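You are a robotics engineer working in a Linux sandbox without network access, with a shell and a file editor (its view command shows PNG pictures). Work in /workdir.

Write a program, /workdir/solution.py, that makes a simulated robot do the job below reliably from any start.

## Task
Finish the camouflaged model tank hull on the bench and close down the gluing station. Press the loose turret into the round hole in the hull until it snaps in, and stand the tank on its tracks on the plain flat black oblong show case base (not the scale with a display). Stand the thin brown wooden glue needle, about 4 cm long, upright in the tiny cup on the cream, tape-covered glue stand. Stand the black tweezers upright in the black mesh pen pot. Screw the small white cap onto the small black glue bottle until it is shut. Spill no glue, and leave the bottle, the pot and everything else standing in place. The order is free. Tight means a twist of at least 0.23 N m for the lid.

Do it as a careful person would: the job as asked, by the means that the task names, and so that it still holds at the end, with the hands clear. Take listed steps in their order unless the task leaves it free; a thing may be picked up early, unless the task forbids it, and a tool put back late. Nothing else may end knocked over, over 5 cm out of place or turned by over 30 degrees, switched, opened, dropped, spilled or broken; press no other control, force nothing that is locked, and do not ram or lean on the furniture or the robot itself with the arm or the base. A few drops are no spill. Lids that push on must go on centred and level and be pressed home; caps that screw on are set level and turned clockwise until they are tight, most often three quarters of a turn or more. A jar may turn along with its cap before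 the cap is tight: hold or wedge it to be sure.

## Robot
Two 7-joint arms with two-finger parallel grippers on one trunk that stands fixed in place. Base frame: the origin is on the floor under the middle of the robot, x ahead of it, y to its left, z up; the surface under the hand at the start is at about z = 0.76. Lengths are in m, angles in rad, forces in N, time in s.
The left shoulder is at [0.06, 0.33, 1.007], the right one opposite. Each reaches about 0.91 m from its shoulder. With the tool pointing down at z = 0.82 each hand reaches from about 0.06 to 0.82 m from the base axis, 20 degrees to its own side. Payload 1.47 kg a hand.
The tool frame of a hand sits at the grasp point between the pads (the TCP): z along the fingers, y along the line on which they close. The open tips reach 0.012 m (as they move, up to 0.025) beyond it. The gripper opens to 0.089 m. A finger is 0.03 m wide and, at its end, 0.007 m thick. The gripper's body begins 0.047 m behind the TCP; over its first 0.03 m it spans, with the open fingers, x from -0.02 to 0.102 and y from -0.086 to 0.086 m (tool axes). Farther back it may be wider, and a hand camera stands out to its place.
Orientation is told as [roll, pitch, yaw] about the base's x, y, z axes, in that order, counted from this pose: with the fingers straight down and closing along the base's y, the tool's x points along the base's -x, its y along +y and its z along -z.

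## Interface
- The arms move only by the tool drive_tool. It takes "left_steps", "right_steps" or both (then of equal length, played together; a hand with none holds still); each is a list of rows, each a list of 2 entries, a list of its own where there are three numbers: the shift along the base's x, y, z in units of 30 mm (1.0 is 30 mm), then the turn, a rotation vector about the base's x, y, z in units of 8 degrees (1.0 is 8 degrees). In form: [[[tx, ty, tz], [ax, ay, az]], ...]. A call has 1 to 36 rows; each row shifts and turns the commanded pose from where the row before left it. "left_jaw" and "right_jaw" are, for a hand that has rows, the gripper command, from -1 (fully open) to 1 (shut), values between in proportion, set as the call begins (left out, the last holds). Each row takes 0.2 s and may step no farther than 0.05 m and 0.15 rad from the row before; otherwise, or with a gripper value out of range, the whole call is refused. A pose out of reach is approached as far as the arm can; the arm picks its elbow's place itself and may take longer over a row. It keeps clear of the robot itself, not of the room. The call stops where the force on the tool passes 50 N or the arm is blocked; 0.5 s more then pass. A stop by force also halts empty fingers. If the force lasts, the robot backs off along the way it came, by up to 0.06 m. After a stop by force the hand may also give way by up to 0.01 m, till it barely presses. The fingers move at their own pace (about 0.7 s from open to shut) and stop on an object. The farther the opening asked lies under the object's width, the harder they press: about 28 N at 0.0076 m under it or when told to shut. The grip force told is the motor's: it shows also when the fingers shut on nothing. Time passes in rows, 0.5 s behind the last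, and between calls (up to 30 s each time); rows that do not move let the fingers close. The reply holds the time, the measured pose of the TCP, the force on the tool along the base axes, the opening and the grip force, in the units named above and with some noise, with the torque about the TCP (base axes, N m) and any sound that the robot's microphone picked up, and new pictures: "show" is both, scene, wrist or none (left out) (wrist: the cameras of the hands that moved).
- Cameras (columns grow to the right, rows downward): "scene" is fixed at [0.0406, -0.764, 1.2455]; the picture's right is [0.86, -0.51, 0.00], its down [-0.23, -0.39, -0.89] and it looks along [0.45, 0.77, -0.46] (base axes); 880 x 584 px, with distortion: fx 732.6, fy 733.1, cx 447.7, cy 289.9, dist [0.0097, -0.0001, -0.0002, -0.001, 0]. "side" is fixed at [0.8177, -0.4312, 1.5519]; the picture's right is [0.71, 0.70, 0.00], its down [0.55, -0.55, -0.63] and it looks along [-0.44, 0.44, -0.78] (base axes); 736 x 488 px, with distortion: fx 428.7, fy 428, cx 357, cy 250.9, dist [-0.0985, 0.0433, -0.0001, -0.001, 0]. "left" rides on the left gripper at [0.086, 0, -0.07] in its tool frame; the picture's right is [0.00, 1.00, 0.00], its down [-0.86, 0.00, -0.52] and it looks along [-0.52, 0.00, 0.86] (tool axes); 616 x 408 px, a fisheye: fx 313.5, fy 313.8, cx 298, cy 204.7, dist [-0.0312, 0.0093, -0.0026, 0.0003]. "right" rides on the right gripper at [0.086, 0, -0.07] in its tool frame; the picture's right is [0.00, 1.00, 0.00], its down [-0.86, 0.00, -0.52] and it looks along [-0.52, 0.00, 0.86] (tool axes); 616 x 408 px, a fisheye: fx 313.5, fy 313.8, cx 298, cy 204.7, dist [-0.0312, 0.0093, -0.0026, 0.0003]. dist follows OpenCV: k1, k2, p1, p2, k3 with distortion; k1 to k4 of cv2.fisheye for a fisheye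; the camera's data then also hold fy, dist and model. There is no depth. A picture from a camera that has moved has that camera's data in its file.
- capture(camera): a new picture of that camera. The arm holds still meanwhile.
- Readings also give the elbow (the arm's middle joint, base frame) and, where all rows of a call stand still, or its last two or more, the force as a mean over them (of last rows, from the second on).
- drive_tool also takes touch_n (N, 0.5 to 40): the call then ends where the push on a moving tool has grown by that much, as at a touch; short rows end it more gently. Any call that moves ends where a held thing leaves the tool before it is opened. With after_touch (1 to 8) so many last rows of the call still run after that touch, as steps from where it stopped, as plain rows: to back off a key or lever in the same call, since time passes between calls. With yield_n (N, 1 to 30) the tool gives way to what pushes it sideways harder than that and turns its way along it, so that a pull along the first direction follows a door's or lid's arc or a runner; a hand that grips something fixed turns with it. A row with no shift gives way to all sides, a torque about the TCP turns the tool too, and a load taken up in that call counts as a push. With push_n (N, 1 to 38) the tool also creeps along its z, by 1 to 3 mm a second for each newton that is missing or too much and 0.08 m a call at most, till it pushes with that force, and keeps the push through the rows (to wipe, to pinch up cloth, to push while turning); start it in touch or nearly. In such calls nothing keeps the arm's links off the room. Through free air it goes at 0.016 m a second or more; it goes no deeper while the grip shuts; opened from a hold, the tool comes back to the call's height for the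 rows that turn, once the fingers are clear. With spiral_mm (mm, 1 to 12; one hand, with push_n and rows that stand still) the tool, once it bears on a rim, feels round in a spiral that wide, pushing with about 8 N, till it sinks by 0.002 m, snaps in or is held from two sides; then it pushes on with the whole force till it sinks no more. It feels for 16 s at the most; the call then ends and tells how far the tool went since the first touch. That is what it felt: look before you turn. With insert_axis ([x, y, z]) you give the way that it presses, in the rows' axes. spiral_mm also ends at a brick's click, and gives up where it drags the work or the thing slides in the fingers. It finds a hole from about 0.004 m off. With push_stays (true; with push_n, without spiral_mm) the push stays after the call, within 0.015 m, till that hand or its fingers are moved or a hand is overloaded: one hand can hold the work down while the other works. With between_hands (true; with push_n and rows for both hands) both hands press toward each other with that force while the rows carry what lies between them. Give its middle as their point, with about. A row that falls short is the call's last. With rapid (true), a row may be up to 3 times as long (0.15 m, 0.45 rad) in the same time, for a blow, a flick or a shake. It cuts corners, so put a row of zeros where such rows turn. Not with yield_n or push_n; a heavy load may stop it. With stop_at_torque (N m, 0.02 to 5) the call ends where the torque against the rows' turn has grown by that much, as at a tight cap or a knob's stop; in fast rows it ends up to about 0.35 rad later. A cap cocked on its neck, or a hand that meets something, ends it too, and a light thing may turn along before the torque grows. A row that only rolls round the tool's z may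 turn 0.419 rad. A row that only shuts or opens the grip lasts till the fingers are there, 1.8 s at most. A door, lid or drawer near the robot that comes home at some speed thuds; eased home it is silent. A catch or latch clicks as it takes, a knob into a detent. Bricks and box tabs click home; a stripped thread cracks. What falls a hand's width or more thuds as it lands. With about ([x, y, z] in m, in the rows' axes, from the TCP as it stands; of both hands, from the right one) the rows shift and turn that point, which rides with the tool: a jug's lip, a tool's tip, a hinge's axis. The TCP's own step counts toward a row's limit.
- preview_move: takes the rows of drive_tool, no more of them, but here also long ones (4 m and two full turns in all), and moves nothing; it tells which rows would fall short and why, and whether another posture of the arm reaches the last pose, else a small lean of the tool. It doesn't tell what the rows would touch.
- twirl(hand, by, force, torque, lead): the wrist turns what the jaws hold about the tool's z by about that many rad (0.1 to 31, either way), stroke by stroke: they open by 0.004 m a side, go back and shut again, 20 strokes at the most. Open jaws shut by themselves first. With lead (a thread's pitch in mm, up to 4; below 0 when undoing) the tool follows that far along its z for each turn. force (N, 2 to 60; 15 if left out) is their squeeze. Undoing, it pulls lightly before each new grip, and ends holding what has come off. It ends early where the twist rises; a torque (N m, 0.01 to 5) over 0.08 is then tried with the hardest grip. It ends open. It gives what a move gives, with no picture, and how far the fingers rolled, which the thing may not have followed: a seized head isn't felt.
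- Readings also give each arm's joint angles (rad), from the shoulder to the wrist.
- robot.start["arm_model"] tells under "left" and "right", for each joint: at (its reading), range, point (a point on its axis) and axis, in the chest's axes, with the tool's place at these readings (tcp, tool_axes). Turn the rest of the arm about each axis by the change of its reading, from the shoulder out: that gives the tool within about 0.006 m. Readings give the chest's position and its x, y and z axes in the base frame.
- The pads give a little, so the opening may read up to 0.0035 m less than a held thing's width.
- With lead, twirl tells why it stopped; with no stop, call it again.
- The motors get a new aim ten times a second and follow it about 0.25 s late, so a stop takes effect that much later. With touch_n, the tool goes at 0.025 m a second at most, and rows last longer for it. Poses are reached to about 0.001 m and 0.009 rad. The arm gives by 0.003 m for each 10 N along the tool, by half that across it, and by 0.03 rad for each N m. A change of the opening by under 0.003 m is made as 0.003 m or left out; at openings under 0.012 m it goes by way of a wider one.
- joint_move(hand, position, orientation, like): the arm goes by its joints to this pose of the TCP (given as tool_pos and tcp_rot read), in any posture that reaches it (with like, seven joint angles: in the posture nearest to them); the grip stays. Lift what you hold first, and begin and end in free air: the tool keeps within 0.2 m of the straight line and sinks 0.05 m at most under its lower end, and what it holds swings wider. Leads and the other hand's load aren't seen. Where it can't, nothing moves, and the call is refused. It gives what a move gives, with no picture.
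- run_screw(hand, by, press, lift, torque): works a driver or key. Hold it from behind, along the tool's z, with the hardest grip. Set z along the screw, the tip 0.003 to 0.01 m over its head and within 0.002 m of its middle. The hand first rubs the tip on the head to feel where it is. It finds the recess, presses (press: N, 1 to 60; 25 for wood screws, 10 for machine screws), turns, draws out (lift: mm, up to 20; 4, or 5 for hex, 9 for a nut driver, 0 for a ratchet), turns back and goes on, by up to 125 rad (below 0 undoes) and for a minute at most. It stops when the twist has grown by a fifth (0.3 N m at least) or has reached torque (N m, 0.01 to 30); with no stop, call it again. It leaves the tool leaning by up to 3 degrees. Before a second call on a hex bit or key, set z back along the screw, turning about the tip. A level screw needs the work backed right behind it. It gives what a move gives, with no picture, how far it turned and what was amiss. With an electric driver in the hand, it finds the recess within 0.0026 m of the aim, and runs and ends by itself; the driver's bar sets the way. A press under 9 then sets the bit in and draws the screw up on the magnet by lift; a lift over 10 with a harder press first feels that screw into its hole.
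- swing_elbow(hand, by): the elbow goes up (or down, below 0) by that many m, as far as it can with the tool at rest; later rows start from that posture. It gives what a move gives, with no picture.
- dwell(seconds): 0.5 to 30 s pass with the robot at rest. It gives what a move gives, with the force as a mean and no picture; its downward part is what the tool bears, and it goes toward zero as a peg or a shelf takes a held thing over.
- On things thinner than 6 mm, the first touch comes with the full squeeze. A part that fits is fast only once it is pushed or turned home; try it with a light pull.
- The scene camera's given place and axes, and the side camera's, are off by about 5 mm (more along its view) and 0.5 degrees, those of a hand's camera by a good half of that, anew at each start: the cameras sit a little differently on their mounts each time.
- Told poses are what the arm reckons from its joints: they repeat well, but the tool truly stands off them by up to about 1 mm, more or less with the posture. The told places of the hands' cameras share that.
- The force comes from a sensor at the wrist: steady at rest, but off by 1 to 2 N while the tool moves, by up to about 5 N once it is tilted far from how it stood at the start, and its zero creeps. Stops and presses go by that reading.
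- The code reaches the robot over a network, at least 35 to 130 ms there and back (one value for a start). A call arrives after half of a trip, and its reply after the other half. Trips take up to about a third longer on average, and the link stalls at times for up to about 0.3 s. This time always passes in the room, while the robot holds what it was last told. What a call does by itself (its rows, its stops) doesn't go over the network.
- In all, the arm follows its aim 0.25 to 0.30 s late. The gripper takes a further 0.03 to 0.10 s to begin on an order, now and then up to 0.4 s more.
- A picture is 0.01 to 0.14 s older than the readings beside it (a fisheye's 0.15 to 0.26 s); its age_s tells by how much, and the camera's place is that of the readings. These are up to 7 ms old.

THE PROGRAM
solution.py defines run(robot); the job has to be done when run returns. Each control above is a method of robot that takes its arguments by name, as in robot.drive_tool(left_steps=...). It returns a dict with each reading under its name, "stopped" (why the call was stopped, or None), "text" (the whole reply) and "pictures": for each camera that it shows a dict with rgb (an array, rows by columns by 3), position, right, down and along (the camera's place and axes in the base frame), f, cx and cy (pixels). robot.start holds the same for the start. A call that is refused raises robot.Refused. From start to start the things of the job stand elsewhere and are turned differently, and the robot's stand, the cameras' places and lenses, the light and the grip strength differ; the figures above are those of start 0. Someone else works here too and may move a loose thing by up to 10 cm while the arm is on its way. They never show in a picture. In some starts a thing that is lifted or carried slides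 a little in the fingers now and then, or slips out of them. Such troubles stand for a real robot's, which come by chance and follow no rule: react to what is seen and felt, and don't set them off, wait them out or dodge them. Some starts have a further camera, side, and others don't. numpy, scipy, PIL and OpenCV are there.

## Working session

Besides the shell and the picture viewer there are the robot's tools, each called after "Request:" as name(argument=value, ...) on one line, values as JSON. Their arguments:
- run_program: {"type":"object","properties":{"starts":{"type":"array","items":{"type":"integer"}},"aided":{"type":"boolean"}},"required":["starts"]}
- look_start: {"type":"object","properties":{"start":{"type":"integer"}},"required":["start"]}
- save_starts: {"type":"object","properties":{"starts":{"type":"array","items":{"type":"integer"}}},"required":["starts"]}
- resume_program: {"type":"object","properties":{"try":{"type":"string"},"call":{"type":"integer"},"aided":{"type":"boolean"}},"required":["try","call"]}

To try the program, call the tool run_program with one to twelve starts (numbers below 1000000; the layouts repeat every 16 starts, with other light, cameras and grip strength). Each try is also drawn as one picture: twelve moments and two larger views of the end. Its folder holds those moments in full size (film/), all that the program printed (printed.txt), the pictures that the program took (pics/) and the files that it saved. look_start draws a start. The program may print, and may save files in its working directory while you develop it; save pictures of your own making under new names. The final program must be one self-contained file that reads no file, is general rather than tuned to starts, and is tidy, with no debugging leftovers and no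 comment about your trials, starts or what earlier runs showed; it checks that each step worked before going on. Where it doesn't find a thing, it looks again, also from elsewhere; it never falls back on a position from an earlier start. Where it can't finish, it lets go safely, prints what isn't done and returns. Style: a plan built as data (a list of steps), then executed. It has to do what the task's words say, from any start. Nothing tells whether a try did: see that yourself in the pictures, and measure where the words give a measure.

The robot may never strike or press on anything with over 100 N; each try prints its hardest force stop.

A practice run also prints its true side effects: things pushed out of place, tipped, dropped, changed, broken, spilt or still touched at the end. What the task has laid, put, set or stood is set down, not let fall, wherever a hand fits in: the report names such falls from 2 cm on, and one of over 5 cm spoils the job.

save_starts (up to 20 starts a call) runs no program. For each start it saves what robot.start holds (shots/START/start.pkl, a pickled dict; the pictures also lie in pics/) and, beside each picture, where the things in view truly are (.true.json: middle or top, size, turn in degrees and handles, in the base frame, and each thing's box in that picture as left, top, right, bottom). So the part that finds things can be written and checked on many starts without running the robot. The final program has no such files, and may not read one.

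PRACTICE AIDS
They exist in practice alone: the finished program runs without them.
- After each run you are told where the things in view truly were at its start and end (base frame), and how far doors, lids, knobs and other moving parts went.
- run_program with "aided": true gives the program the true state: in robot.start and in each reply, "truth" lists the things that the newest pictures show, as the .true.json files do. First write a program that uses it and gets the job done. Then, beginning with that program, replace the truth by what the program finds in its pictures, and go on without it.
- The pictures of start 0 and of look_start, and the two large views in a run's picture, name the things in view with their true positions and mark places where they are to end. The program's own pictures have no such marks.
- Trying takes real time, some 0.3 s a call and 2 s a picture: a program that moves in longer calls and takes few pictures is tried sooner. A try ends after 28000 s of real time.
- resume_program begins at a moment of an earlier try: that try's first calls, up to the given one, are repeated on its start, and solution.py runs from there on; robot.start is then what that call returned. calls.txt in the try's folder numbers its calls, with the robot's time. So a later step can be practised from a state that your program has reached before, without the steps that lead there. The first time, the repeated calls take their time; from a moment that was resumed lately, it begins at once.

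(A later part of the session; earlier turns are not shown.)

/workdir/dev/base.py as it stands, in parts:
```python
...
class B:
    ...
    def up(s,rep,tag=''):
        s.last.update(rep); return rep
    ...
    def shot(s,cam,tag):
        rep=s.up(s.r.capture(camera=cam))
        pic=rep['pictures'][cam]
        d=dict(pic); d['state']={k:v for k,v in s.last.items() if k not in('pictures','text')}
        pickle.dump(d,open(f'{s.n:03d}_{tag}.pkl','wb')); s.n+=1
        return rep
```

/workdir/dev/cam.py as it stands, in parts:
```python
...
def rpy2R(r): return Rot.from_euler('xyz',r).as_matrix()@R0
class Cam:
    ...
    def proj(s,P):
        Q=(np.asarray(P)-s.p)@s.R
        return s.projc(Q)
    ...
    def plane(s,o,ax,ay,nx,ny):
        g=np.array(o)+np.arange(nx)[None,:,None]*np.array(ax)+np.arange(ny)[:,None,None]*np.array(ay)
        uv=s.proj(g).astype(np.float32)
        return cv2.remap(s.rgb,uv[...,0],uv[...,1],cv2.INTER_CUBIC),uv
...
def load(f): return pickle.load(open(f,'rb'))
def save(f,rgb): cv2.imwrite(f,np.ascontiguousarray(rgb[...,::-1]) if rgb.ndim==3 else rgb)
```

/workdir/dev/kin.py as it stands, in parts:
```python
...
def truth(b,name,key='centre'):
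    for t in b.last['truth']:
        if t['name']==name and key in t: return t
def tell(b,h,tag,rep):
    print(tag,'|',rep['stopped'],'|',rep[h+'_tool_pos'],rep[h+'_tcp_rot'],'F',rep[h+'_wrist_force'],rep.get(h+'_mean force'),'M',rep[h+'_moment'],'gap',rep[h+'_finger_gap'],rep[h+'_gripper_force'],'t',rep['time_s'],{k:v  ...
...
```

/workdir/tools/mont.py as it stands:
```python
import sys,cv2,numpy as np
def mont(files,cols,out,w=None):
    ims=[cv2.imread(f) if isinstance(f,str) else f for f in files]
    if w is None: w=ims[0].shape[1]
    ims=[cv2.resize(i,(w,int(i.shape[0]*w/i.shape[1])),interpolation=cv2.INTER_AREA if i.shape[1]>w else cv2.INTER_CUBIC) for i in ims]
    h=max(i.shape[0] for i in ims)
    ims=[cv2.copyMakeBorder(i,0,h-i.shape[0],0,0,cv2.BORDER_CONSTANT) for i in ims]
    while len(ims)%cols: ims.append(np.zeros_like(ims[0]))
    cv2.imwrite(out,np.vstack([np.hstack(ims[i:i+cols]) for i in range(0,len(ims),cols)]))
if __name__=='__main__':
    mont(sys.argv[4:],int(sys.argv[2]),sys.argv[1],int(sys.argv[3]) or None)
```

Request:
run_program(starts=[0], aided=true)

```text
start 0: the program ran to its end; ended at 41 s after 39 calls; force stops 0; side effects: glue bottle/cap is still touched; picture: runs/007_start0/film.png
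truly, at the start (base frame, m): model tank hull middle [0.368, 0.074, 0.771], turned -106.0 degrees; case top [0.316, 0.19, 0.772], turned -86.0 degrees; glue needle middle [0.273, 0.125, 0.762], turned -90.0 degrees; glue cup top [0.331, -0.041, 0.779], turned -90.0 degrees; black tweezers middle [0.264, -0.289, 0.764], turned -65.0 degrees; pen pot top [0.62, -0.237, 0.764], turned 113.0 degrees; lens glue bottle middle [0.664, -0.089, 0.796], turned 116.0 degrees; curing box power switch middle [0.495, -0.365, 0.866], turned to 8.0 degrees (shut 8.0, open -8.0); show case middle [0.316, 0.19, 0.766], turned -86.0 degrees; lid middle [0.48, -0.22, 0.768], turned -90.0 degrees; used foil sheet middle [0.36, -0.212, 0.76], its own corners [[0.309, -0.193, 0.76], [0.323, -0.251, 0.76], [0.41, -0.231, 0.76], [0.397, -0.172, 0.76]], 100% lying open; holographic foil sheet middle [0.345, -0.141, 0.76], its own corners [[0.282, -0.115, 0.76], [0.299, -0.192, 0.765], [0.408, -0.168, 0.76], [0.391, -0.09, 0.76]], 100% lying open; clear backing film middle [0.288, -0.196, 0.76], its own corners [[0.271, -0.174, 0.76], [0.284, -0.223, 0.76], [0.305, -0.217, 0.76], [0.292, -0.169, 0.76]], 100% lying open; dusting brush middle [0.462, 0.345, 0.765], turned -86.0 degrees; curing box start button middle [0.495, -0.49, 0.867], slid to -0.0 (shut 0.0, open 0.004); grey turret tray middle [0.585, 0.215, 0.768], turned -90.0 degrees
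truly, at the end (base frame, m): model tank hull middle [0.368, 0.074, 0.771], turned -106.0 degrees; case top [0.316, 0.19, 0.772], turned -86.0 degrees; glue needle middle [0.273, 0.125, 0.762], turned -90.0 degrees; glue cup top [0.331, -0.041, 0.779], turned -90.0 degrees; black tweezers middle [0.264, -0.289, 0.764], turned -65.0 degrees; pen pot top [0.62, -0.237, 0.764], turned 113.0 degrees; lens glue bottle middle [0.665, -0.089, 0.796], turned 58.0 degrees; lid middle [0.665, -0.089, 0.829], turned -30.0 degrees; magnifying glass middle [0.56, -0.025, 0.769], turned -78.0 degrees; pen pot middle [0.62, -0.237, 0.809], turned 113.0 degrees; foil offcut middle [0.458, 0.001, 0.76], its own corners [[0.43, 0.041, 0.76], [0.439, -0.043, 0.76], [0.483, -0.039, 0.76], [0.485, 0.047, 0.76]], 100% lying open; foil snippet middle [0.415, -0.012, 0.76], its own corners [[0.405, -0.008, 0.76], [0.407, -0.02, 0.76], [0.425, -0.016, 0.76], [0.423, -0.004, 0.76]], 100% lying open; foil snippet middle [0.416, 0.008, 0.76], its own corners [[0.408, 0.017, 0.76], [0.406, 0.001, 0.76], [0.424, -0.001, 0.76], [0.426, 0.015, 0.76]], 100% lying open; model road wheel middle [0.396, -0.058, 0.766], turned 87.0 degrees; nearly empty bag of model parts middle [0.325, 0.354, 0.765]; model road wheel middle [0.384, -0.08, 0.766], turned 83.0 degrees
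truly, parts that move: curing box power switch turns from 8 (shut) to -8 (open) degrees: 8 at the start, 8 to 8 on the way, 8 at the end; curing box start button slides from 0 (shut) to 4 (open) mm: -0 at the start, -0 to -0 on the way, -0 at the end
_z': [0.76, 0.833]}
turn6 | None | [0.6648, -0.0892, 0.8506] [-0.004, 0.005, 2.443] F [-1.3, -0.3, 6.0] None M [-0.1, 0.14, 0.0] gap 0.0172 28.1 t 35.7 {}
     {'name': 'lid', 'centre': [0.665, -0.089, 0.829], 'size': [0.018, 0.018, 0.016], 'yaw': 60.0, 'tilt': 0, 'foot_top_z': [0.821, 0.838]} {'name': 'lens glue bottle', 'centre': [0.665, -0.089, 0.796], 'size': [0.027, 0.027, 0.073], 'yaw': 80.0, 'tilt': 0, 'foot_top_z': [0.76, 0.833]}
turn7 | None | [0.6651, -0.0889, 0.8503] [-0.004, 0.005, 1.918] F [0.3, 0.0, 5.1] None M [-0.07, -0.06, 0.01] gap 0.0172 28.2 t 37.5 {}
     {'name': 'lid', 'centre': [0.665, -0.089, 0.829], 'size': [0.018, 0.018, 0.016], 'yaw': 30.0, 'tilt': 0, 'foot_top_z': [0.821, 0.837]} {'name': 'lens glue bottle', 'centre': [0.665, -0.089, 0.796], 'size': [0.027, 0.027, 0.073], 'yaw': 73.0, 'tilt': 0, 'foot_top_z': [0.76, 0.833]}
turn8 | None | [0.6647, -0.0892, 0.8501] [-0.009, 0.0, 1.398] F [0.2, 0.6, 5.3] None M [-0.08, 0.06, 0.01] gap 0.0172 27.9 t 39.2 {}
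     {'name': 'lid', 'centre': [0.665, -0.089, 0.829], 'size': [0.018, 0.018, 0.016], 'yaw': 0.0, 'tilt': 0, 'foot_top_z': [0.821, 0.837]} {'name': 'lens glue bottle', 'centre': [0.665, -0.089, 0.796], 'size': [0.027, 0.027, 0.073], 'yaw': 67.0, 'tilt': 0, 'foot_top_z': [0.76, 0.833]}
turn9 | None | [0.6649, -0.0893, 0.8498] [-0.009, 0.0, 0.874] F [-0.7, 0.6, 5.3] None M [-0.07, 0.07, 0.02] gap 0.0172 27.9 t 40.9 {}
     {'name': 'lid', 'centre': [0.665, -0.089, 0.829], 'size': [0.018, 0.018, 0.016], 'yaw': -30.0, 'tilt': 0, 'foot_top_z': [0.821, 0.837]} {'name': 'lens glue bottle', 'centre': [0.665, -0.089, 0.796], 'size': [0.027, 0.027, 0.073], 'yaw': 58.0, 'tilt': 0, 'foot_top_z': [0.76, 0.833]}
time_s: 40.9
left_tool_pos: [0.3499, 0.4001, 1.0503]
left_tcp_rot: [-0.002, 0.0, 0.0]
left_wrist_force: [0.0, -0.1, 0.3]
left_moment: [0.01, -0.01, 0.0]
left_finger_gap: 0.0888
left_gripper_force: 0.2
left_joint angles: [0.887, -0.946, -0.709, 2.311, -0.557, 1.632, -2.758]
left_elbow: [-0.0492, 0.518, 1.2109]
right_tool_pos: [0.6649, -0.0893, 0.8498]
right_tcp_rot: [-0.009, 0.0, 0.874]
right_wrist_force: [-0.7, 0.6, 5.3]
right_moment: [-0.07, 0.07, 0.02]
right_finger_gap: 0.0172
right_gripper_force: 27.9
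right_joint angles: [0.948, 0.96, -0.927, 1.286, 0.756, 1.248, 2.276]
right_elbow: [0.245, -0.1448, 1.149]
right joints allow a turn about the tool's z of: [0.873, -5.76]
chest position: [-0.0002, -0.0001, 1.007]
chest axes: [[1.0, 0.0, 0.0002], [0.0, 1.0, 0.0], [-0.0002, 0.0, 1.0]]
```

```bash
cd /workdir; cut -c1-420 runs/007_start0/printed.txt | head -34 | sed "s/'size': \[[^]]*\], //g"; P=runs/007_start0/pics; ls $P | grep png | tr '\n' ' '; python3 tools/mont.py view/a.png 2 924 $(ls $P/*right.png | sed -n '2,5p')
```

```text
jmove left [0.35 0.4  1.05] err [0.  0.2 0.4] [-0.11  0.    0.  ] q [0.887, -0.948, -0.71, 2.311, -0.557, 1.63, -2.756] like [ 0.9  -0.95 -0.71  2.31 -0.56  1.64 -2.75] t 1.7 None
jmove right [ 0.48 -0.22  0.95] err [-0.2  0.1  0.6] [0.   0.   0.03] q [0.606, -0.105, -0.34, 2.199, -0.04, 1.042, -2.679] like [ 0.61 -0.1  -0.34  2.2  -0.04  1.04 -2.68] t 3.1 None
move right [ 0.48 -0.22  0.82] err [-0.1  0.3 -0.9] [-0.14  0.2  -0.03] q [0.583, 0.136, -0.325, 2.36, 0.068, 0.66, -2.761] t 4.5
move right [ 0.48  -0.22   0.789] err [ 0.  -0.9 -0.1] [ 0.28 -0.05  0.09] q [0.56, 0.208, -0.302, 2.379, 0.124, 0.565, -2.808] t 6.0
grip | None | [0.48, -0.2208, 0.7891] [0.005, 0.0, -0.173] F [0.1, 0.0, 0.3] [0.12, 0.05, 0.19] M [-0.01, 0.03, 0.0] gap 0.0172 27.6 t 9.2 {}
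move right [ 0.48 -0.22  0.92] err [-0.3 -0.1 -0.3] [-0.02 -0.11 -0.03] q [0.564, -0.066, -0.304, 2.255, -0.024, 0.949, -2.691] t 10.6
move right [ 0.664 -0.089  0.92 ] err [ 0.4 -0.2  0.2] [-0.02 -0.11 -0.03] q [0.538, 0.693, -0.246, 1.211, 0.164, 1.255, -2.67] t 13.6
move right [ 0.664 -0.089  0.872] err [-0.4  0.6  0.2] [-0.02 -0.11 -0.03] q [0.534, 0.723, -0.227, 1.299, 0.164, 1.138, -2.674] t 15.2
move right [ 0.664 -0.089  0.872] err [ 0.2 -0.8 -0.4] [-0.02 -0.11 -0.03] q [0.532, 0.723, -0.227, 1.3, 0.166, 1.134, -2.676] t 17.1
touch | stopped in row 23 (right hand): the force on the tool changed by as much as was asked; the commanded pose now lies on the row's line, as far along as the tool got | [0.6645, -0.0892, 0.8524] [0.0, -0.002, -0.175] F [0.1, 0.4, 0.6] None M [-0.08, 0.02, 0.01] gap 0.0172 28.3 t 23.6 {'stopped in row 23 (right hand)': "the force on the tool changed by as much as was asked; the commanded pose now lies on the row's
turn0 | None | [0.6649, -0.0892, 0.852] [0.002, -0.003, -0.698] F [-0.3, -0.3, 4.7] None M [-0.07, 0.05, 0.01] gap 0.0172 27.8 t 25.3 {}
     {'name': 'lid', 'centre': [0.665, -0.089, 0.831], 'yaw': -120.0, 'tilt': 0, 'foot_top_z': [0.823, 0.839]} {'name': 'lens glue bottle', 'centre': [0.665, -0.089, 0.796], 'yaw': 108.0, 'tilt': 0, 'foot_top_z': [0.76, 0.833]}
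turn1 | None | [0.6643, -0.0894, 0.8519] [0.004, 0.002, -1.22] F [-0.3, -0.2, 3.9] None M [-0.12, 0.02, 0.01] gap 0.0172 28.1 t 27.0 {}
     {'name': 'lid', 'centre': [0.664, -0.089, 0.831], 'yaw': -150.0, 'tilt': 0, 'foot_top_z': [0.823, 0.839]} {'name': 'lens glue bottle', 'centre': [0.665, -0.089, 0.796], 'yaw': 104.0, 'tilt': 0, 'foot_top_z': [0.76, 0.833]}
turn2 | None | [0.6644, -0.0892, 0.8516] [0.004, 0.002, -1.745] F [0.5, 0.3, 4.1] None M [0.0, -0.01, 0.0] gap 0.0172 27.9 t 28.8 {}
     {'name': 'lid', 'centre': [0.664, -0.089, 0.831], 'yaw': -180.0, 'tilt': 0, 'foot_top_z': [0.823, 0.839]} {'name': 'lens glue bottle', 'centre': [0.665, -0.089, 0.796], 'yaw': 99.0, 'tilt': 0, 'foot_top_z': [0.76, 0.833]}
turn3 | None | [0.6649, -0.0893, 0.8513] [0.0, 0.005, -2.271] F [-0.6, -0.5, 4.7] None M [-0.1, 0.07, 0.01] gap 0.0172 27.4 t 30.5 {}
     {'name': 'lid', 'centre': [0.665, -0.089, 0.83], 'yaw': 150.0, 'tilt': 0, 'foot_top_z': [0.822, 0.838]} {'name': 'lens glue bottle', 'centre': [0.665, -0.089, 0.796], 'yaw': 95.0, 'tilt': 0, 'foot_top_z': [0.76, 0.833]}
turn4 | None | [0.6648, -0.0893, 0.851] [-0.002, 0.007, -2.789] F [-0.6, 0.2, 5.8] None M [0.06, 0.04, 0.01] gap 0.0172 27.4 t 32.3 {}
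     {'name': 'lid', 'centre': [0.665, -0.089, 0.83], 'yaw': 120.0, 'tilt': 0, 'foot_top_z': [0.822, 0.838]} {'name': 'lens glue bottle', 'centre': [0.665, -0.089, 0.796], 'yaw': 92.0, 'tilt': 0, 'foot_top_z': [0.76, 0.833]}
turn5 | None | [0.6654, -0.089, 0.8508] [0.0, 0.005, 2.965] F [0.4, 0.3, 4.9] None M [-0.07, 0.06, 0.01] gap 0.0172 27.7 t 34.0 {}
     {'name': 'lid', 'centre': [0.665, -0.089, 0.83], 'yaw': 90.0, 'tilt': 0, 'foot_top_z': [0.822, 0.838]} {'name': 'lens glue bottle', 'centre': [0.666, -0.089, 0.796], 'yaw': 87.0, 'tilt': 0, 'foot_top_z': [0.76, 0.833]}
turn6 | None | [0.6648, -0.0892, 0.8506] [-0.004, 0.005, 2.443] F [-1.3, -0.3, 6.0] None M [-0.1, 0.14, 0.0] gap 0.0172 28.1 t 35.7 {}
     {'name': 'lid', 'centre': [0.665, -0.089, 0.829], 'yaw': 60.0, 'tilt': 0, 'foot_top_z': [0.821, 0.838]} {'name': 'lens glue bottle', 'centre': [0.665, -0.089, 0.796], 'yaw': 80.0, 'tilt': 0, 'foot_top_z': [0.76, 0.833]}
turn7 | None | [0.6651, -0.0889, 0.8503] [-0.004, 0.005, 1.918] F [0.3, 0.0, 5.1] None M [-0.07, -0.06, 0.01] gap 0.0172 28.2 t 37.5 {}
     {'name': 'lid', 'centre': [0.665, -0.089, 0.829], 'yaw': 30.0, 'tilt': 0, 'foot_top_z': [0.821, 0.837]} {'name': 'lens glue bottle', 'centre': [0.665, -0.089, 0.796], 'yaw': 73.0, 'tilt': 0, 'foot_top_z': [0.76, 0.833]}
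turn8 | None | [0.6647, -0.0892, 0.8501] [-0.009, 0.0, 1.398] F [0.2, 0.6, 5.3] None M [-0.08, 0.06, 0.01] gap 0.0172 27.9 t 39.2 {}
     {'name': 'lid', 'centre': [0.665, -0.089, 0.829], 'yaw': 0.0, 'tilt': 0, 'foot_top_z': [0.821, 0.837]} {'name': 'lens glue bottle', 'centre': [0.665, -0.089, 0.796], 'yaw': 67.0, 'tilt': 0, 'foot_top_z': [0.76, 0.833]}
turn9 | None | [0.6649, -0.0893, 0.8498] [-0.009, 0.0, 0.874] F [-0.7, 0.6, 5.3] None M [-0.07, 0.07, 0.02] gap 0.0172 27.9 t 40.9 {}
     {'name': 'lid', 'centre': [0.665, -0.089, 0.829], 'yaw': -30.0, 'tilt': 0, 'foot_top_z': [0.821, 0.837]} {'name': 'lens glue bottle', 'centre': [0.665, -0.089, 0.796], 'yaw': 58.0, 'tilt': 0, 'foot_top_z': [0.76, 0.833]}
time_s: 40.9
left_tool_pos: [0.3499, 0.4001, 1.0503]
left_tcp_rot: [-0.002, 0.0, 0.0]
left_wrist_force: [0.0, -0.1, 0.3]
000_left.png 000_right.png 000_scene.png 000_side.png 007_right.png 012_right.png 019_right.png 020_side.png 023_right.png 025_right.png 027_right.png 030_right.png 032_right.png 034_right.png 037_right.png 039_right.png 041_right.png 044_right.png 046_right.png 
```

View /workdir/view/a.png

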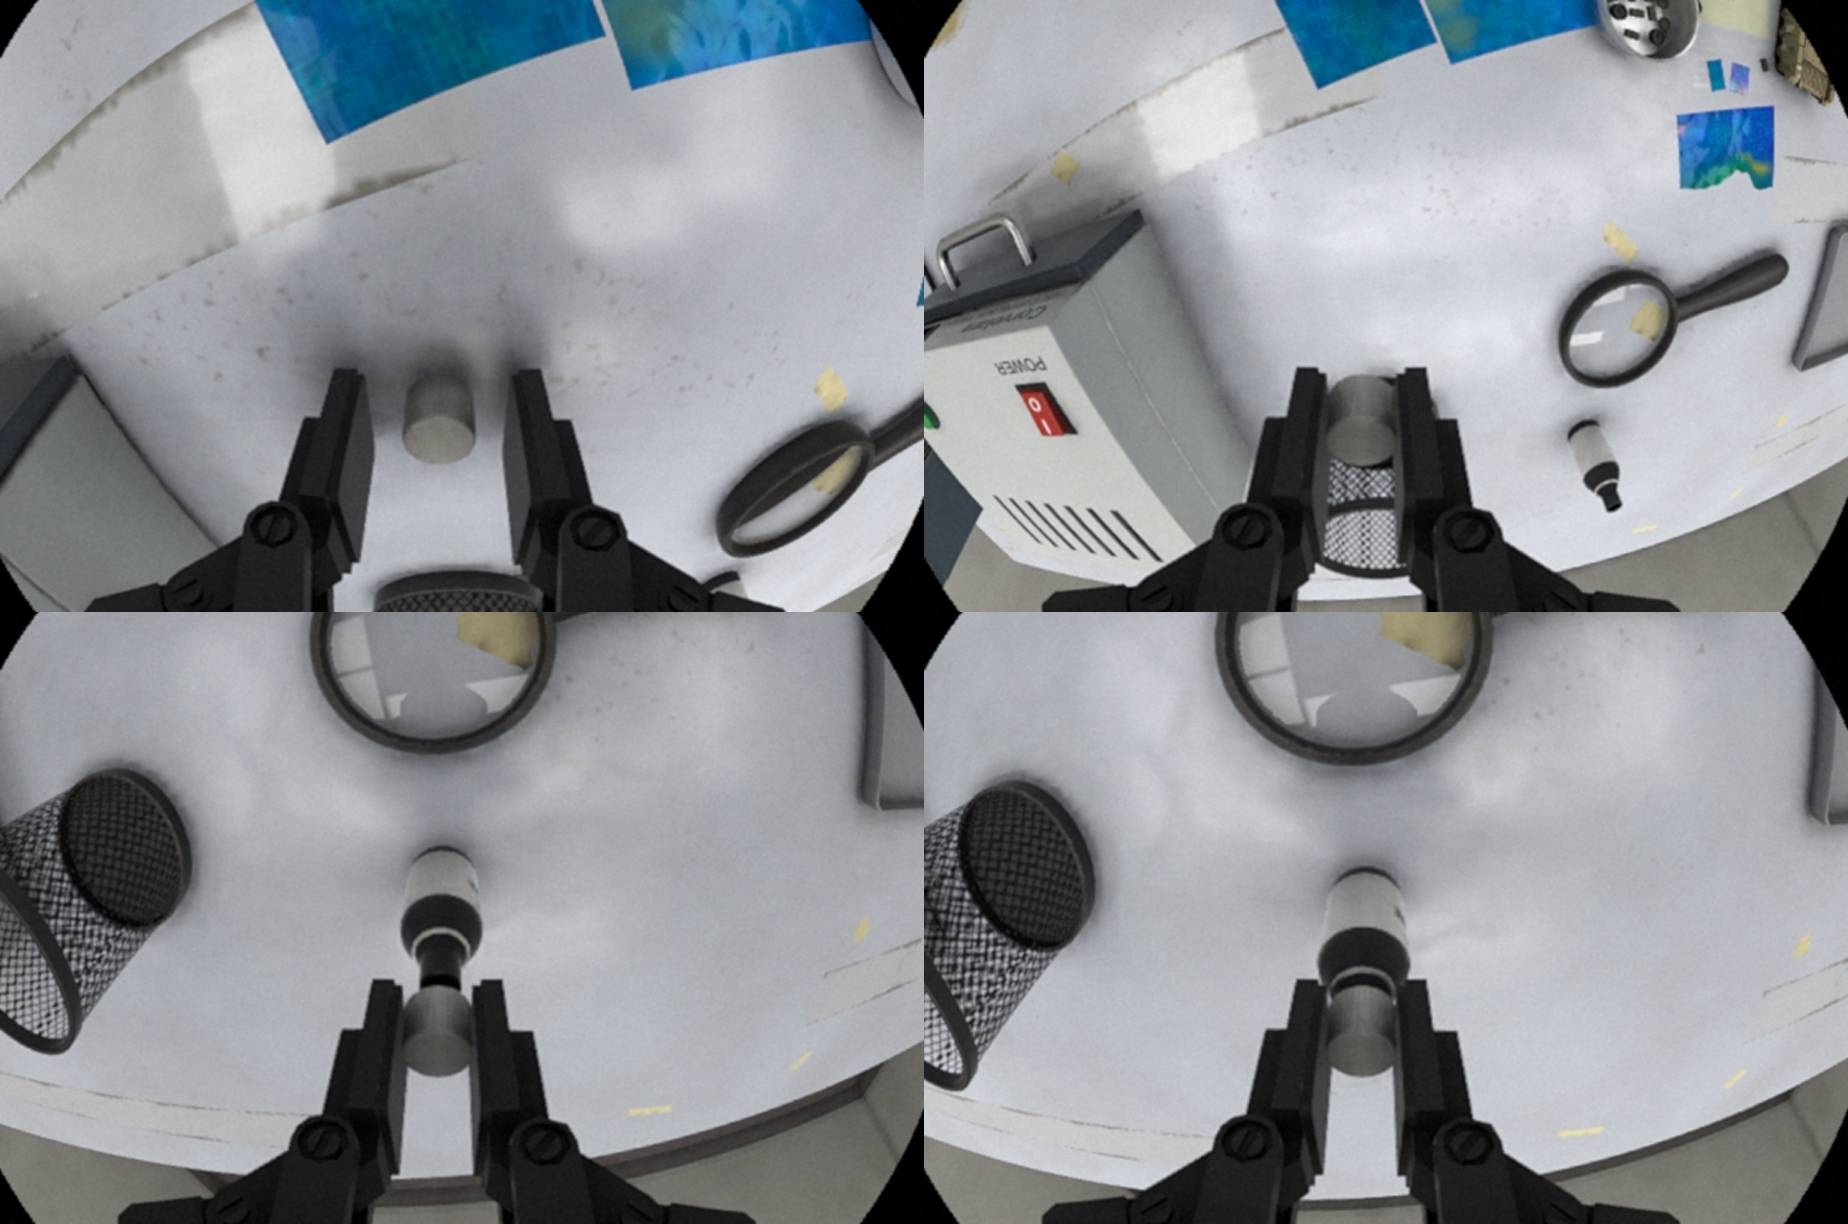

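```bash
cd /workdir; sed -n 15,24p runs/007_start0/calls.txt; cat > dev/e5.py <<'E'
def run(robot):
    b=B(robot); h='right'
    def tr():
        b.shot(h,'turn'); l=truth(b,'lid'); o=truth(b,'lens glue bottle'); print('    ',l['centre'],l['yaw'],l['tilt'],l['foot_top_z'],o['centre'],o['yaw'],o['tilt'])
    for i in range(5):
        rep=b.up(robot.drive_tool(right_steps=[[Z,[0,0,-1]]]*6,push_n=25,stop_at_torque=0.3)); tell(b,h,f'turn{i}',rep); tr()
    for i in range(10):
        rep=b.up(robot.drive_tool(right_steps=[[Z,[0,0,-0.3]]]*4,push_n=32,stop_at_torque=0.35)); tell(b,h,f'turn{i}',rep); tr()
        if rep['stopped']: break
E
cat dev/base.py dev/kin.py dev/e5.py > solution.py
```

```text
15 18.1 s drive_tool
16 18.2 s capture
17 18.3 s capture
18 23.6 s drive_tool
19 23.7 s capture
20 25.3 s drive_tool
21 25.4 s capture
22 27.0 s drive_tool
23 27.1 s capture
24 28.8 s drive_tool
```

Request:
resume_program(try="007_start0", call=18, aided=true)

```text
start 0: the program ran to its end; ended at 49 s after 30 calls; force stops 0; side effects: glue bottle/cap is still touched; picture: runs/008_start0/film.png
truly, at the start (base frame, m): model tank hull middle [0.368, 0.074, 0.771], turned -106.0 degrees; case top [0.316, 0.19, 0.772], turned -86.0 degrees; glue needle middle [0.273, 0.125, 0.762], turned -90.0 degrees; glue cup top [0.331, -0.041, 0.779], turned -90.0 degrees; black tweezers middle [0.264, -0.289, 0.764], turned -65.0 degrees; pen pot top [0.62, -0.237, 0.764], turned 113.0 degrees; lens glue bottle middle [0.664, -0.089, 0.796], turned 116.0 degrees; curing box power switch middle [0.495, -0.365, 0.866], turned to 8.0 degrees (shut 8.0, open -8.0); show case middle [0.316, 0.19, 0.766], turned -86.0 degrees; lid middle [0.48, -0.22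, 0.768], turned -90.0 degrees; used foil sheet middle [0.36, -0.212, 0.76], its own corners [[0.309, -0.193, 0.76], [0.323, -0.251, 0.76], [0.41, -0.231, 0.76], [0.397, -0.172, 0.76]], 100% lying open; holographic foil sheet middle [0.345, -0.141, 0.76], its own corners [[0.282, -0.115, 0.76], [0.299, -0.192, 0.765], [0.408, -0.168, 0.76], [0.391, -0.09, 0.76]], 100% lying open; clear backing film middle [0.288, -0.196, 0.76], its own corners [[0.271, -0.174, 0.76], [0.284, -0.223, 0.76], [0.305, -0.217, 0.76], [0.292, -0.169, 0.76]], 100% lying open; dusting brush middle [0.462, 0.345, 0.765], turned -86.0 degrees; curing box start button middle [0.495, -0.49, 0.867], slid to -0.0 (shut 0.0, open 0.004); grey turret tray middle [0.585, 0.215, 0.768], turned -90.0 degrees
truly, at the end (base frame, m): model tank hull middle [0.368, 0.074, 0.771], turned -106.0 degrees; case top [0.316, 0.19, 0.772], turned -86.0 degrees; glue needle middle [0.273, 0.125, 0.762], turned -90.0 degrees; glue cup top [0.331, -0.041, 0.779], turned -90.0 degrees; black tweezers middle [0.264, -0.289, 0.764], turned -65.0 degrees; pen pot top [0.62, -0.237, 0.764], turned 113.0 degrees; lens glue bottle middle [0.672, -0.089, 0.796], turned 31.0 degrees; lid middle [0.672, -0.088, 0.828], turned -64.0 degrees; magnifying glass middle [0.56, -0.025, 0.769], turned -78.0 degrees; pen pot middle [0.62, -0.237, 0.809], turned 113.0 degrees; foil offcut middle [0.458, 0.001, 0.76], its own corners [[0.43, 0.041, 0.76], [0.439, -0.043, 0.76], [0.483, -0.039, 0.76], [0.485, 0.047, 0.76]], 100% lying open; foil snippet middle [0.415, -0.012, 0.76], its own corners [[0.405, -0.008, 0.76], [0.407, -0.02, 0.76], [0.425, -0.016, 0.76], [0.423, -0.004, 0.76]], 100% lying open; foil snippet middle [0.416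, 0.008, 0.76], its own corners [[0.408, 0.017, 0.76], [0.406, 0.001, 0.76], [0.424, -0.001, 0.76], [0.426, 0.015, 0.76]], 100% lying open; model road wheel middle [0.396, -0.058, 0.766], turned 87.0 degrees; nearly empty bag of model parts middle [0.325, 0.354, 0.765]; model road wheel middle [0.384, -0.08, 0.766], turned 83.0 degrees
truly, parts that move: curing box power switch turns from 8 (shut) to -8 (open) degrees: 8 at the start, 8 to 8 on the way, 8 at the end; curing box start button slides from 0 (shut) to 4 (open) mm: -0 at the start, -0 to -0 on the way, -0 at the end
 0.01] gap 0.0172 28.0 t 31.2 {}
     [0.669, -0.088, 0.829] 78.0 1 [0.821, 0.837] [0.669, -0.088, 0.796] 106.0 1
turn4 | None | [0.6685, -0.0888, 0.8491] [-0.025, 0.009, 1.92] F [-3.4, -0.1, 27.3] None M [-0.15, 0.15, 0.01] gap 0.0172 28.0 t 33.2 {}
     [0.669, -0.089, 0.829] 30.0 2 [0.82, 0.837] [0.669, -0.088, 0.796] 104.0 1
turn0 | None | [0.6695, -0.0887, 0.8488] [-0.024, 0.0, 1.751] F [-2.9, -0.6, 31.4] None M [-0.22, 0.25, 0.02] gap 0.0176 28.2 t 34.9 {}
     [0.67, -0.088, 0.829] 21.0 1 [0.82, 0.837] [0.67, -0.088, 0.796] 104.0 1
turn1 | None | [0.6697, -0.0881, 0.8485] [-0.026, 0.002, 1.588] F [-1.9, -0.7, 31.2] None M [-0.17, 0.18, 0.06] gap 0.0176 27.6 t 36.5 {}
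     [0.67, -0.088, 0.828] 11.0 1 [0.82, 0.837] [0.67, -0.087, 0.796] 102.0 1
turn2 | None | [0.6703, -0.0878, 0.8486] [-0.028, -0.005, 1.422] F [-2.3, -0.1, 32.5] None M [-0.17, 0.18, 0.06] gap 0.0176 28.1 t 38.0 {}
     [0.671, -0.088, 0.828] 2.0 1 [0.82, 0.837] [0.671, -0.087, 0.796] 96.0 1
turn3 | None | [0.6706, -0.088, 0.8485] [-0.028, -0.011, 1.257] F [-0.8, 0.1, 30.6] None M [-0.05, 0.13, 0.06] gap 0.0172 28.0 t 39.5 {}
     [0.671, -0.088, 0.828] -7.0 1 [0.82, 0.837] [0.671, -0.087, 0.796] 87.0 1
turn4 | None | [0.671, -0.0883, 0.8483] [-0.026, -0.019, 1.089] F [-0.1, 0.0, 31.3] None M [-0.1, 0.08, 0.06] gap 0.0172 28.2 t 41.1 {}
     [0.671, -0.088, 0.828] -17.0 1 [0.82, 0.837] [0.672, -0.088, 0.796] 78.0 1
turn5 | None | [0.6714, -0.0884, 0.8482] [-0.019, -0.02, 0.92] F [-0.6, -0.2, 32.4] None M [-0.05, 0.09, 0.08] gap 0.0172 28.0 t 42.6 {}
     [0.672, -0.088, 0.828] -26.0 1 [0.82, 0.837] [0.672, -0.088, 0.796] 68.0 1
turn6 | None | [0.6712, -0.0887, 0.8482] [-0.016, -0.023, 0.749] F [-0.2, -0.7, 32.7] None M [-0.16, 0.07, 0.07] gap 0.0172 28.1 t 44.2 {}
     [0.671, -0.088, 0.828] -36.0 1 [0.82, 0.837] [0.672, -0.088, 0.796] 59.0 1
turn7 | None | [0.6711, -0.0888, 0.8481] [-0.01, -0.028, 0.581] F [0.8, 0.1, 31.0] None M [-0.02, -0.04, 0.01] gap 0.0172 27.9 t 45.8 {}
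     [0.671, -0.089, 0.828] -45.0 1 [0.82, 0.837] [0.672, -0.089, 0.796] 49.0 1
turn8 | None | [0.6711, -0.0891, 0.8482] [-0.007, -0.028, 0.415] F [0.1, -0.6, 30.9] None M [-0.09, 0.02, 0.05] gap 0.0172 27.4 t 47.8 {}
     [0.671, -0.089, 0.828] -55.0 1 [0.82, 0.837] [0.672, -0.089, 0.796] 40.0 0
turn9 | None | [0.6714, -0.0888, 0.8481] [-0.006, -0.022, 0.248] F [0.2, -0.1, 31.0] None M [-0.05, -0.06, 0.05] gap 0.0172 27.4 t 49.3 {}
     [0.672, -0.088, 0.828] -64.0 0 [0.82, 0.836] [0.672, -0.089, 0.796] 31.0 0
```

```bash
cd /workdir; cat >> dev/cam.py <<'E'
def grid(c,o,ax,ay,xr,yr,res,st=0.005,gamma=0.8):
    ax=np.array(ax,float); ay=np.array(ay,float)
    nx=int(round((xr[1]-xr[0])/res)); ny=int(round((yr[1]-yr[0])/res))
    im,_=c.plane(np.array(o)+ax*xr[0]+ay*yr[0],ax*res,ay*res,nx,ny)
    im=(255*(im/255.)**gamma).astype(np.uint8)
    for z in np.arange(np.ceil(xr[0]/st-1e-6)*st,xr[1],st):
        u=int(round((z-xr[0])/res)); im[::6,min(u,nx-1)]=(255,0,0); cv2.putText(im,f'{z*1000:.0f}',(u,12),0,0.35,(255,255,0))
    for x in np.arange(np.ceil(yr[0]/st-1e-6)*st,yr[1],st):
        v=int(round((x-yr[0])/res)); im[min(v,ny-1),::6]=(255,0,0); cv2.putText(im,f'{x*1000:.0f}',(0,v),0,0.35,(255,255,0))
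    return im
def dirs(deg):
    a=np.radians(deg); return np.array([np.cos(a),np.sin(a),0]),np.array([np.sin(a),-np.cos(a),0])
E
cat > /tmp/v.py <<'E'
import sys,glob; sys.path.insert(0,'dev')
from cam import *
dL=np.load('view/calL.npy'); dR=np.load('view/calR.npy')
def C(n,d): return Cam(load(glob.glob(f'runs/002_start0/{n:03d}*')[0]),d)
r=0.00015
a=grid(C(1,dL),[0.585,0.267,0.779],*dirs(1),(-.065,.065),(-.035,.035),r)
b=grid(C(3,dL),[0.368,0.074,0.782],*dirs(-16),(-.065,.065),(-.035,.035),r)
c=grid(C(5,dL),[0.273,0.125,0.7617],*dirs(0),(-.0325,.0325),(-.0175,.0175),r/2)
d=grid(C(8,dL),[0.331,-0.041,0.798],*dirs(0),(-.0325,.0325),(-.0175,.0175),r/2)
e=grid(C(9,dR),[0.264,-0.289,0.765],*dirs(-65),(-.078,.078),(-.021,.021),0.00009)
im=np.vstack([np.hstack([a,b]),np.hstack([c,d])]); save('view/a.png',np.vstack([im[:,:1733],e[:,:1733]]))
E
python3 /tmp/v.py
```

```text
(no output)
```

View /workdir/view/a.png

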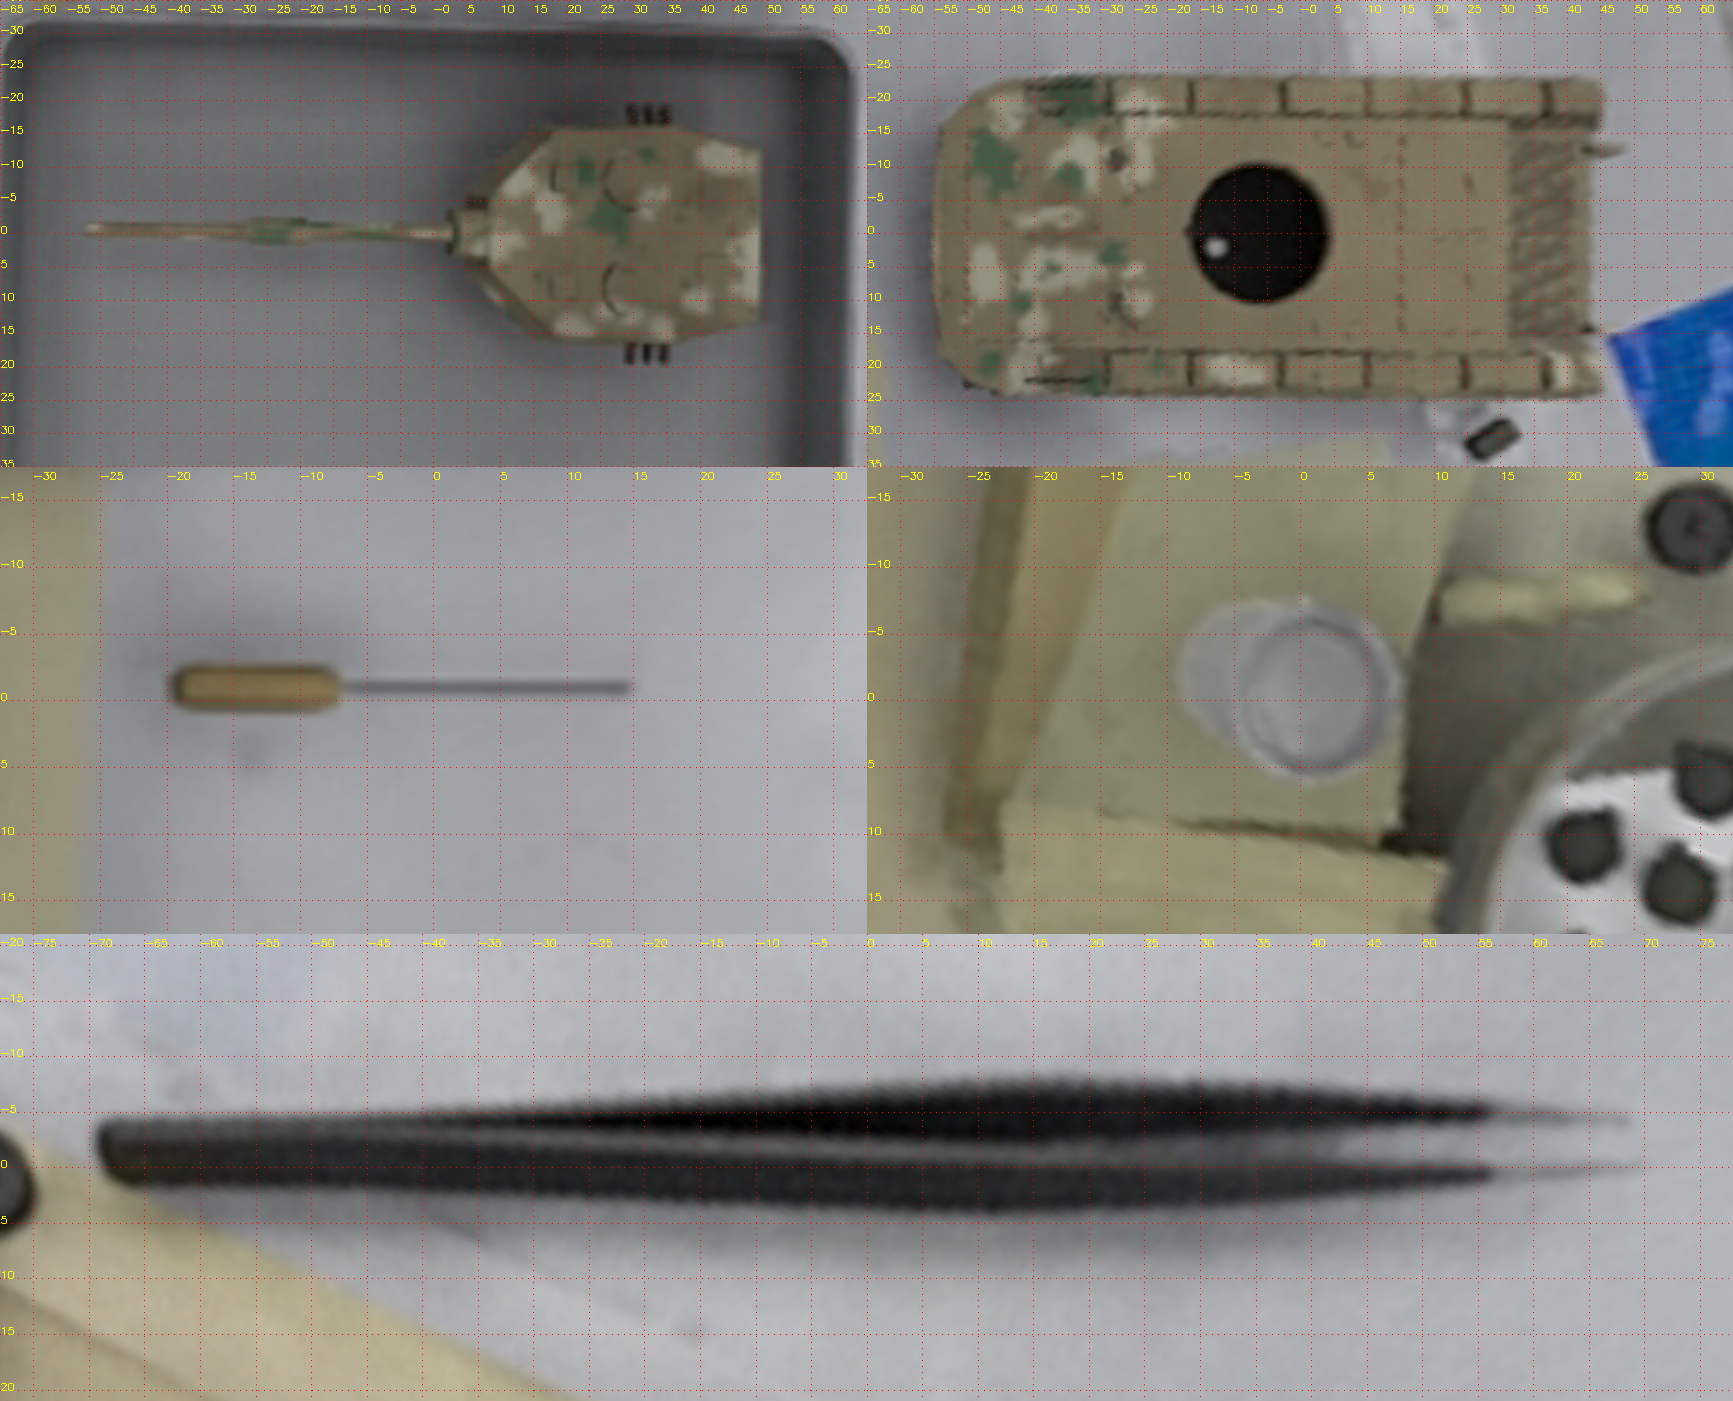

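```bash
cd /workdir; cat > /tmp/v.py <<'E'
import sys,glob; sys.path.insert(0,'dev')
from cam import *
dL=np.load('view/calL.npy'); dR=np.load('view/calR.npy')
def toolcam(d,h,dl):
    c=Cam(d,dl); s=d['state']; p=np.array(s[h+'_tool_pos']); R=rpy2R(s[h+'_tcp_rot'])
    c.p=R.T@(c.p-p); c.R=R.T@c.R; return c
ims=[]
for f,h,dl in (('runs/002_start0/011_bottle.pkl','right',dR),('runs/002_start0/000_turret.pkl','left',dL)):
    d=load(f); c0=toolcam(d,h,None); print(c0.p,c0.R); c=toolcam(d,h,dl)
    S=5; x0,y0=60,235
    im=cv2.resize(d['rgb'][y0:408,x0:520],None,fx=S,fy=S,interpolation=cv2.INTER_CUBIC); im=(255*(im/255.)**0.5).astype(np.uint8)
    g=0.0444; tip=0.0124
    def line(a,b):
        for sg in(1,-1):
            P=(np.linspace(0,1,20)[:,None]*(np.array(b)-a)+a)*[1,sg,1]
            uv=(c.proj(P)-[x0,y0]+.5)*S-.5
            for u in uv: cv2.circle(im,(int(round(u[0])),int(round(u[1]))),1,(255,0,0),-1)
    line([-.0155,g,tip-.04],[-.0155,g,tip]); line([-.0155,g,tip],[.0155,g,tip]); line([.0155,g,tip-.04],[.0155,g,tip]);line([.0155,g+.007,tip-.04],[.0155,g+.007,tip]); line([.0146,g,tip-.001],[.0146,g+.007,tip-.001])
    line([.009,g+.013,tip-.04],[.009,g+.013,tip-.01])
    ims.append(np.hstack([im[:,:S*170],im[:,S*290:]]))
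save('view/a.png',np.vstack(ims))
E
python3 /tmp/v.py
```

```text
[ 0.08619312 -0.00047441 -0.06964533] [[-6.07638215e-04 -8.56721766e-01 -5.15778485e-01]
 [ 9.99999722e-01 -7.43921878e-04  5.75751427e-05]
 [-4.33024777e-04 -5.15778307e-01  8.56721980e-01]]
[ 8.66386269e-02  1.00000000e-04 -6.92268613e-02] [[-1.45368844e-03 -8.56275455e-01 -5.16517407e-01]
 [ 9.99998912e-01 -1.11576373e-03 -9.64702743e-04]
 [ 2.49739893e-04 -5.16518248e-01  8.56276146e-01]]
```

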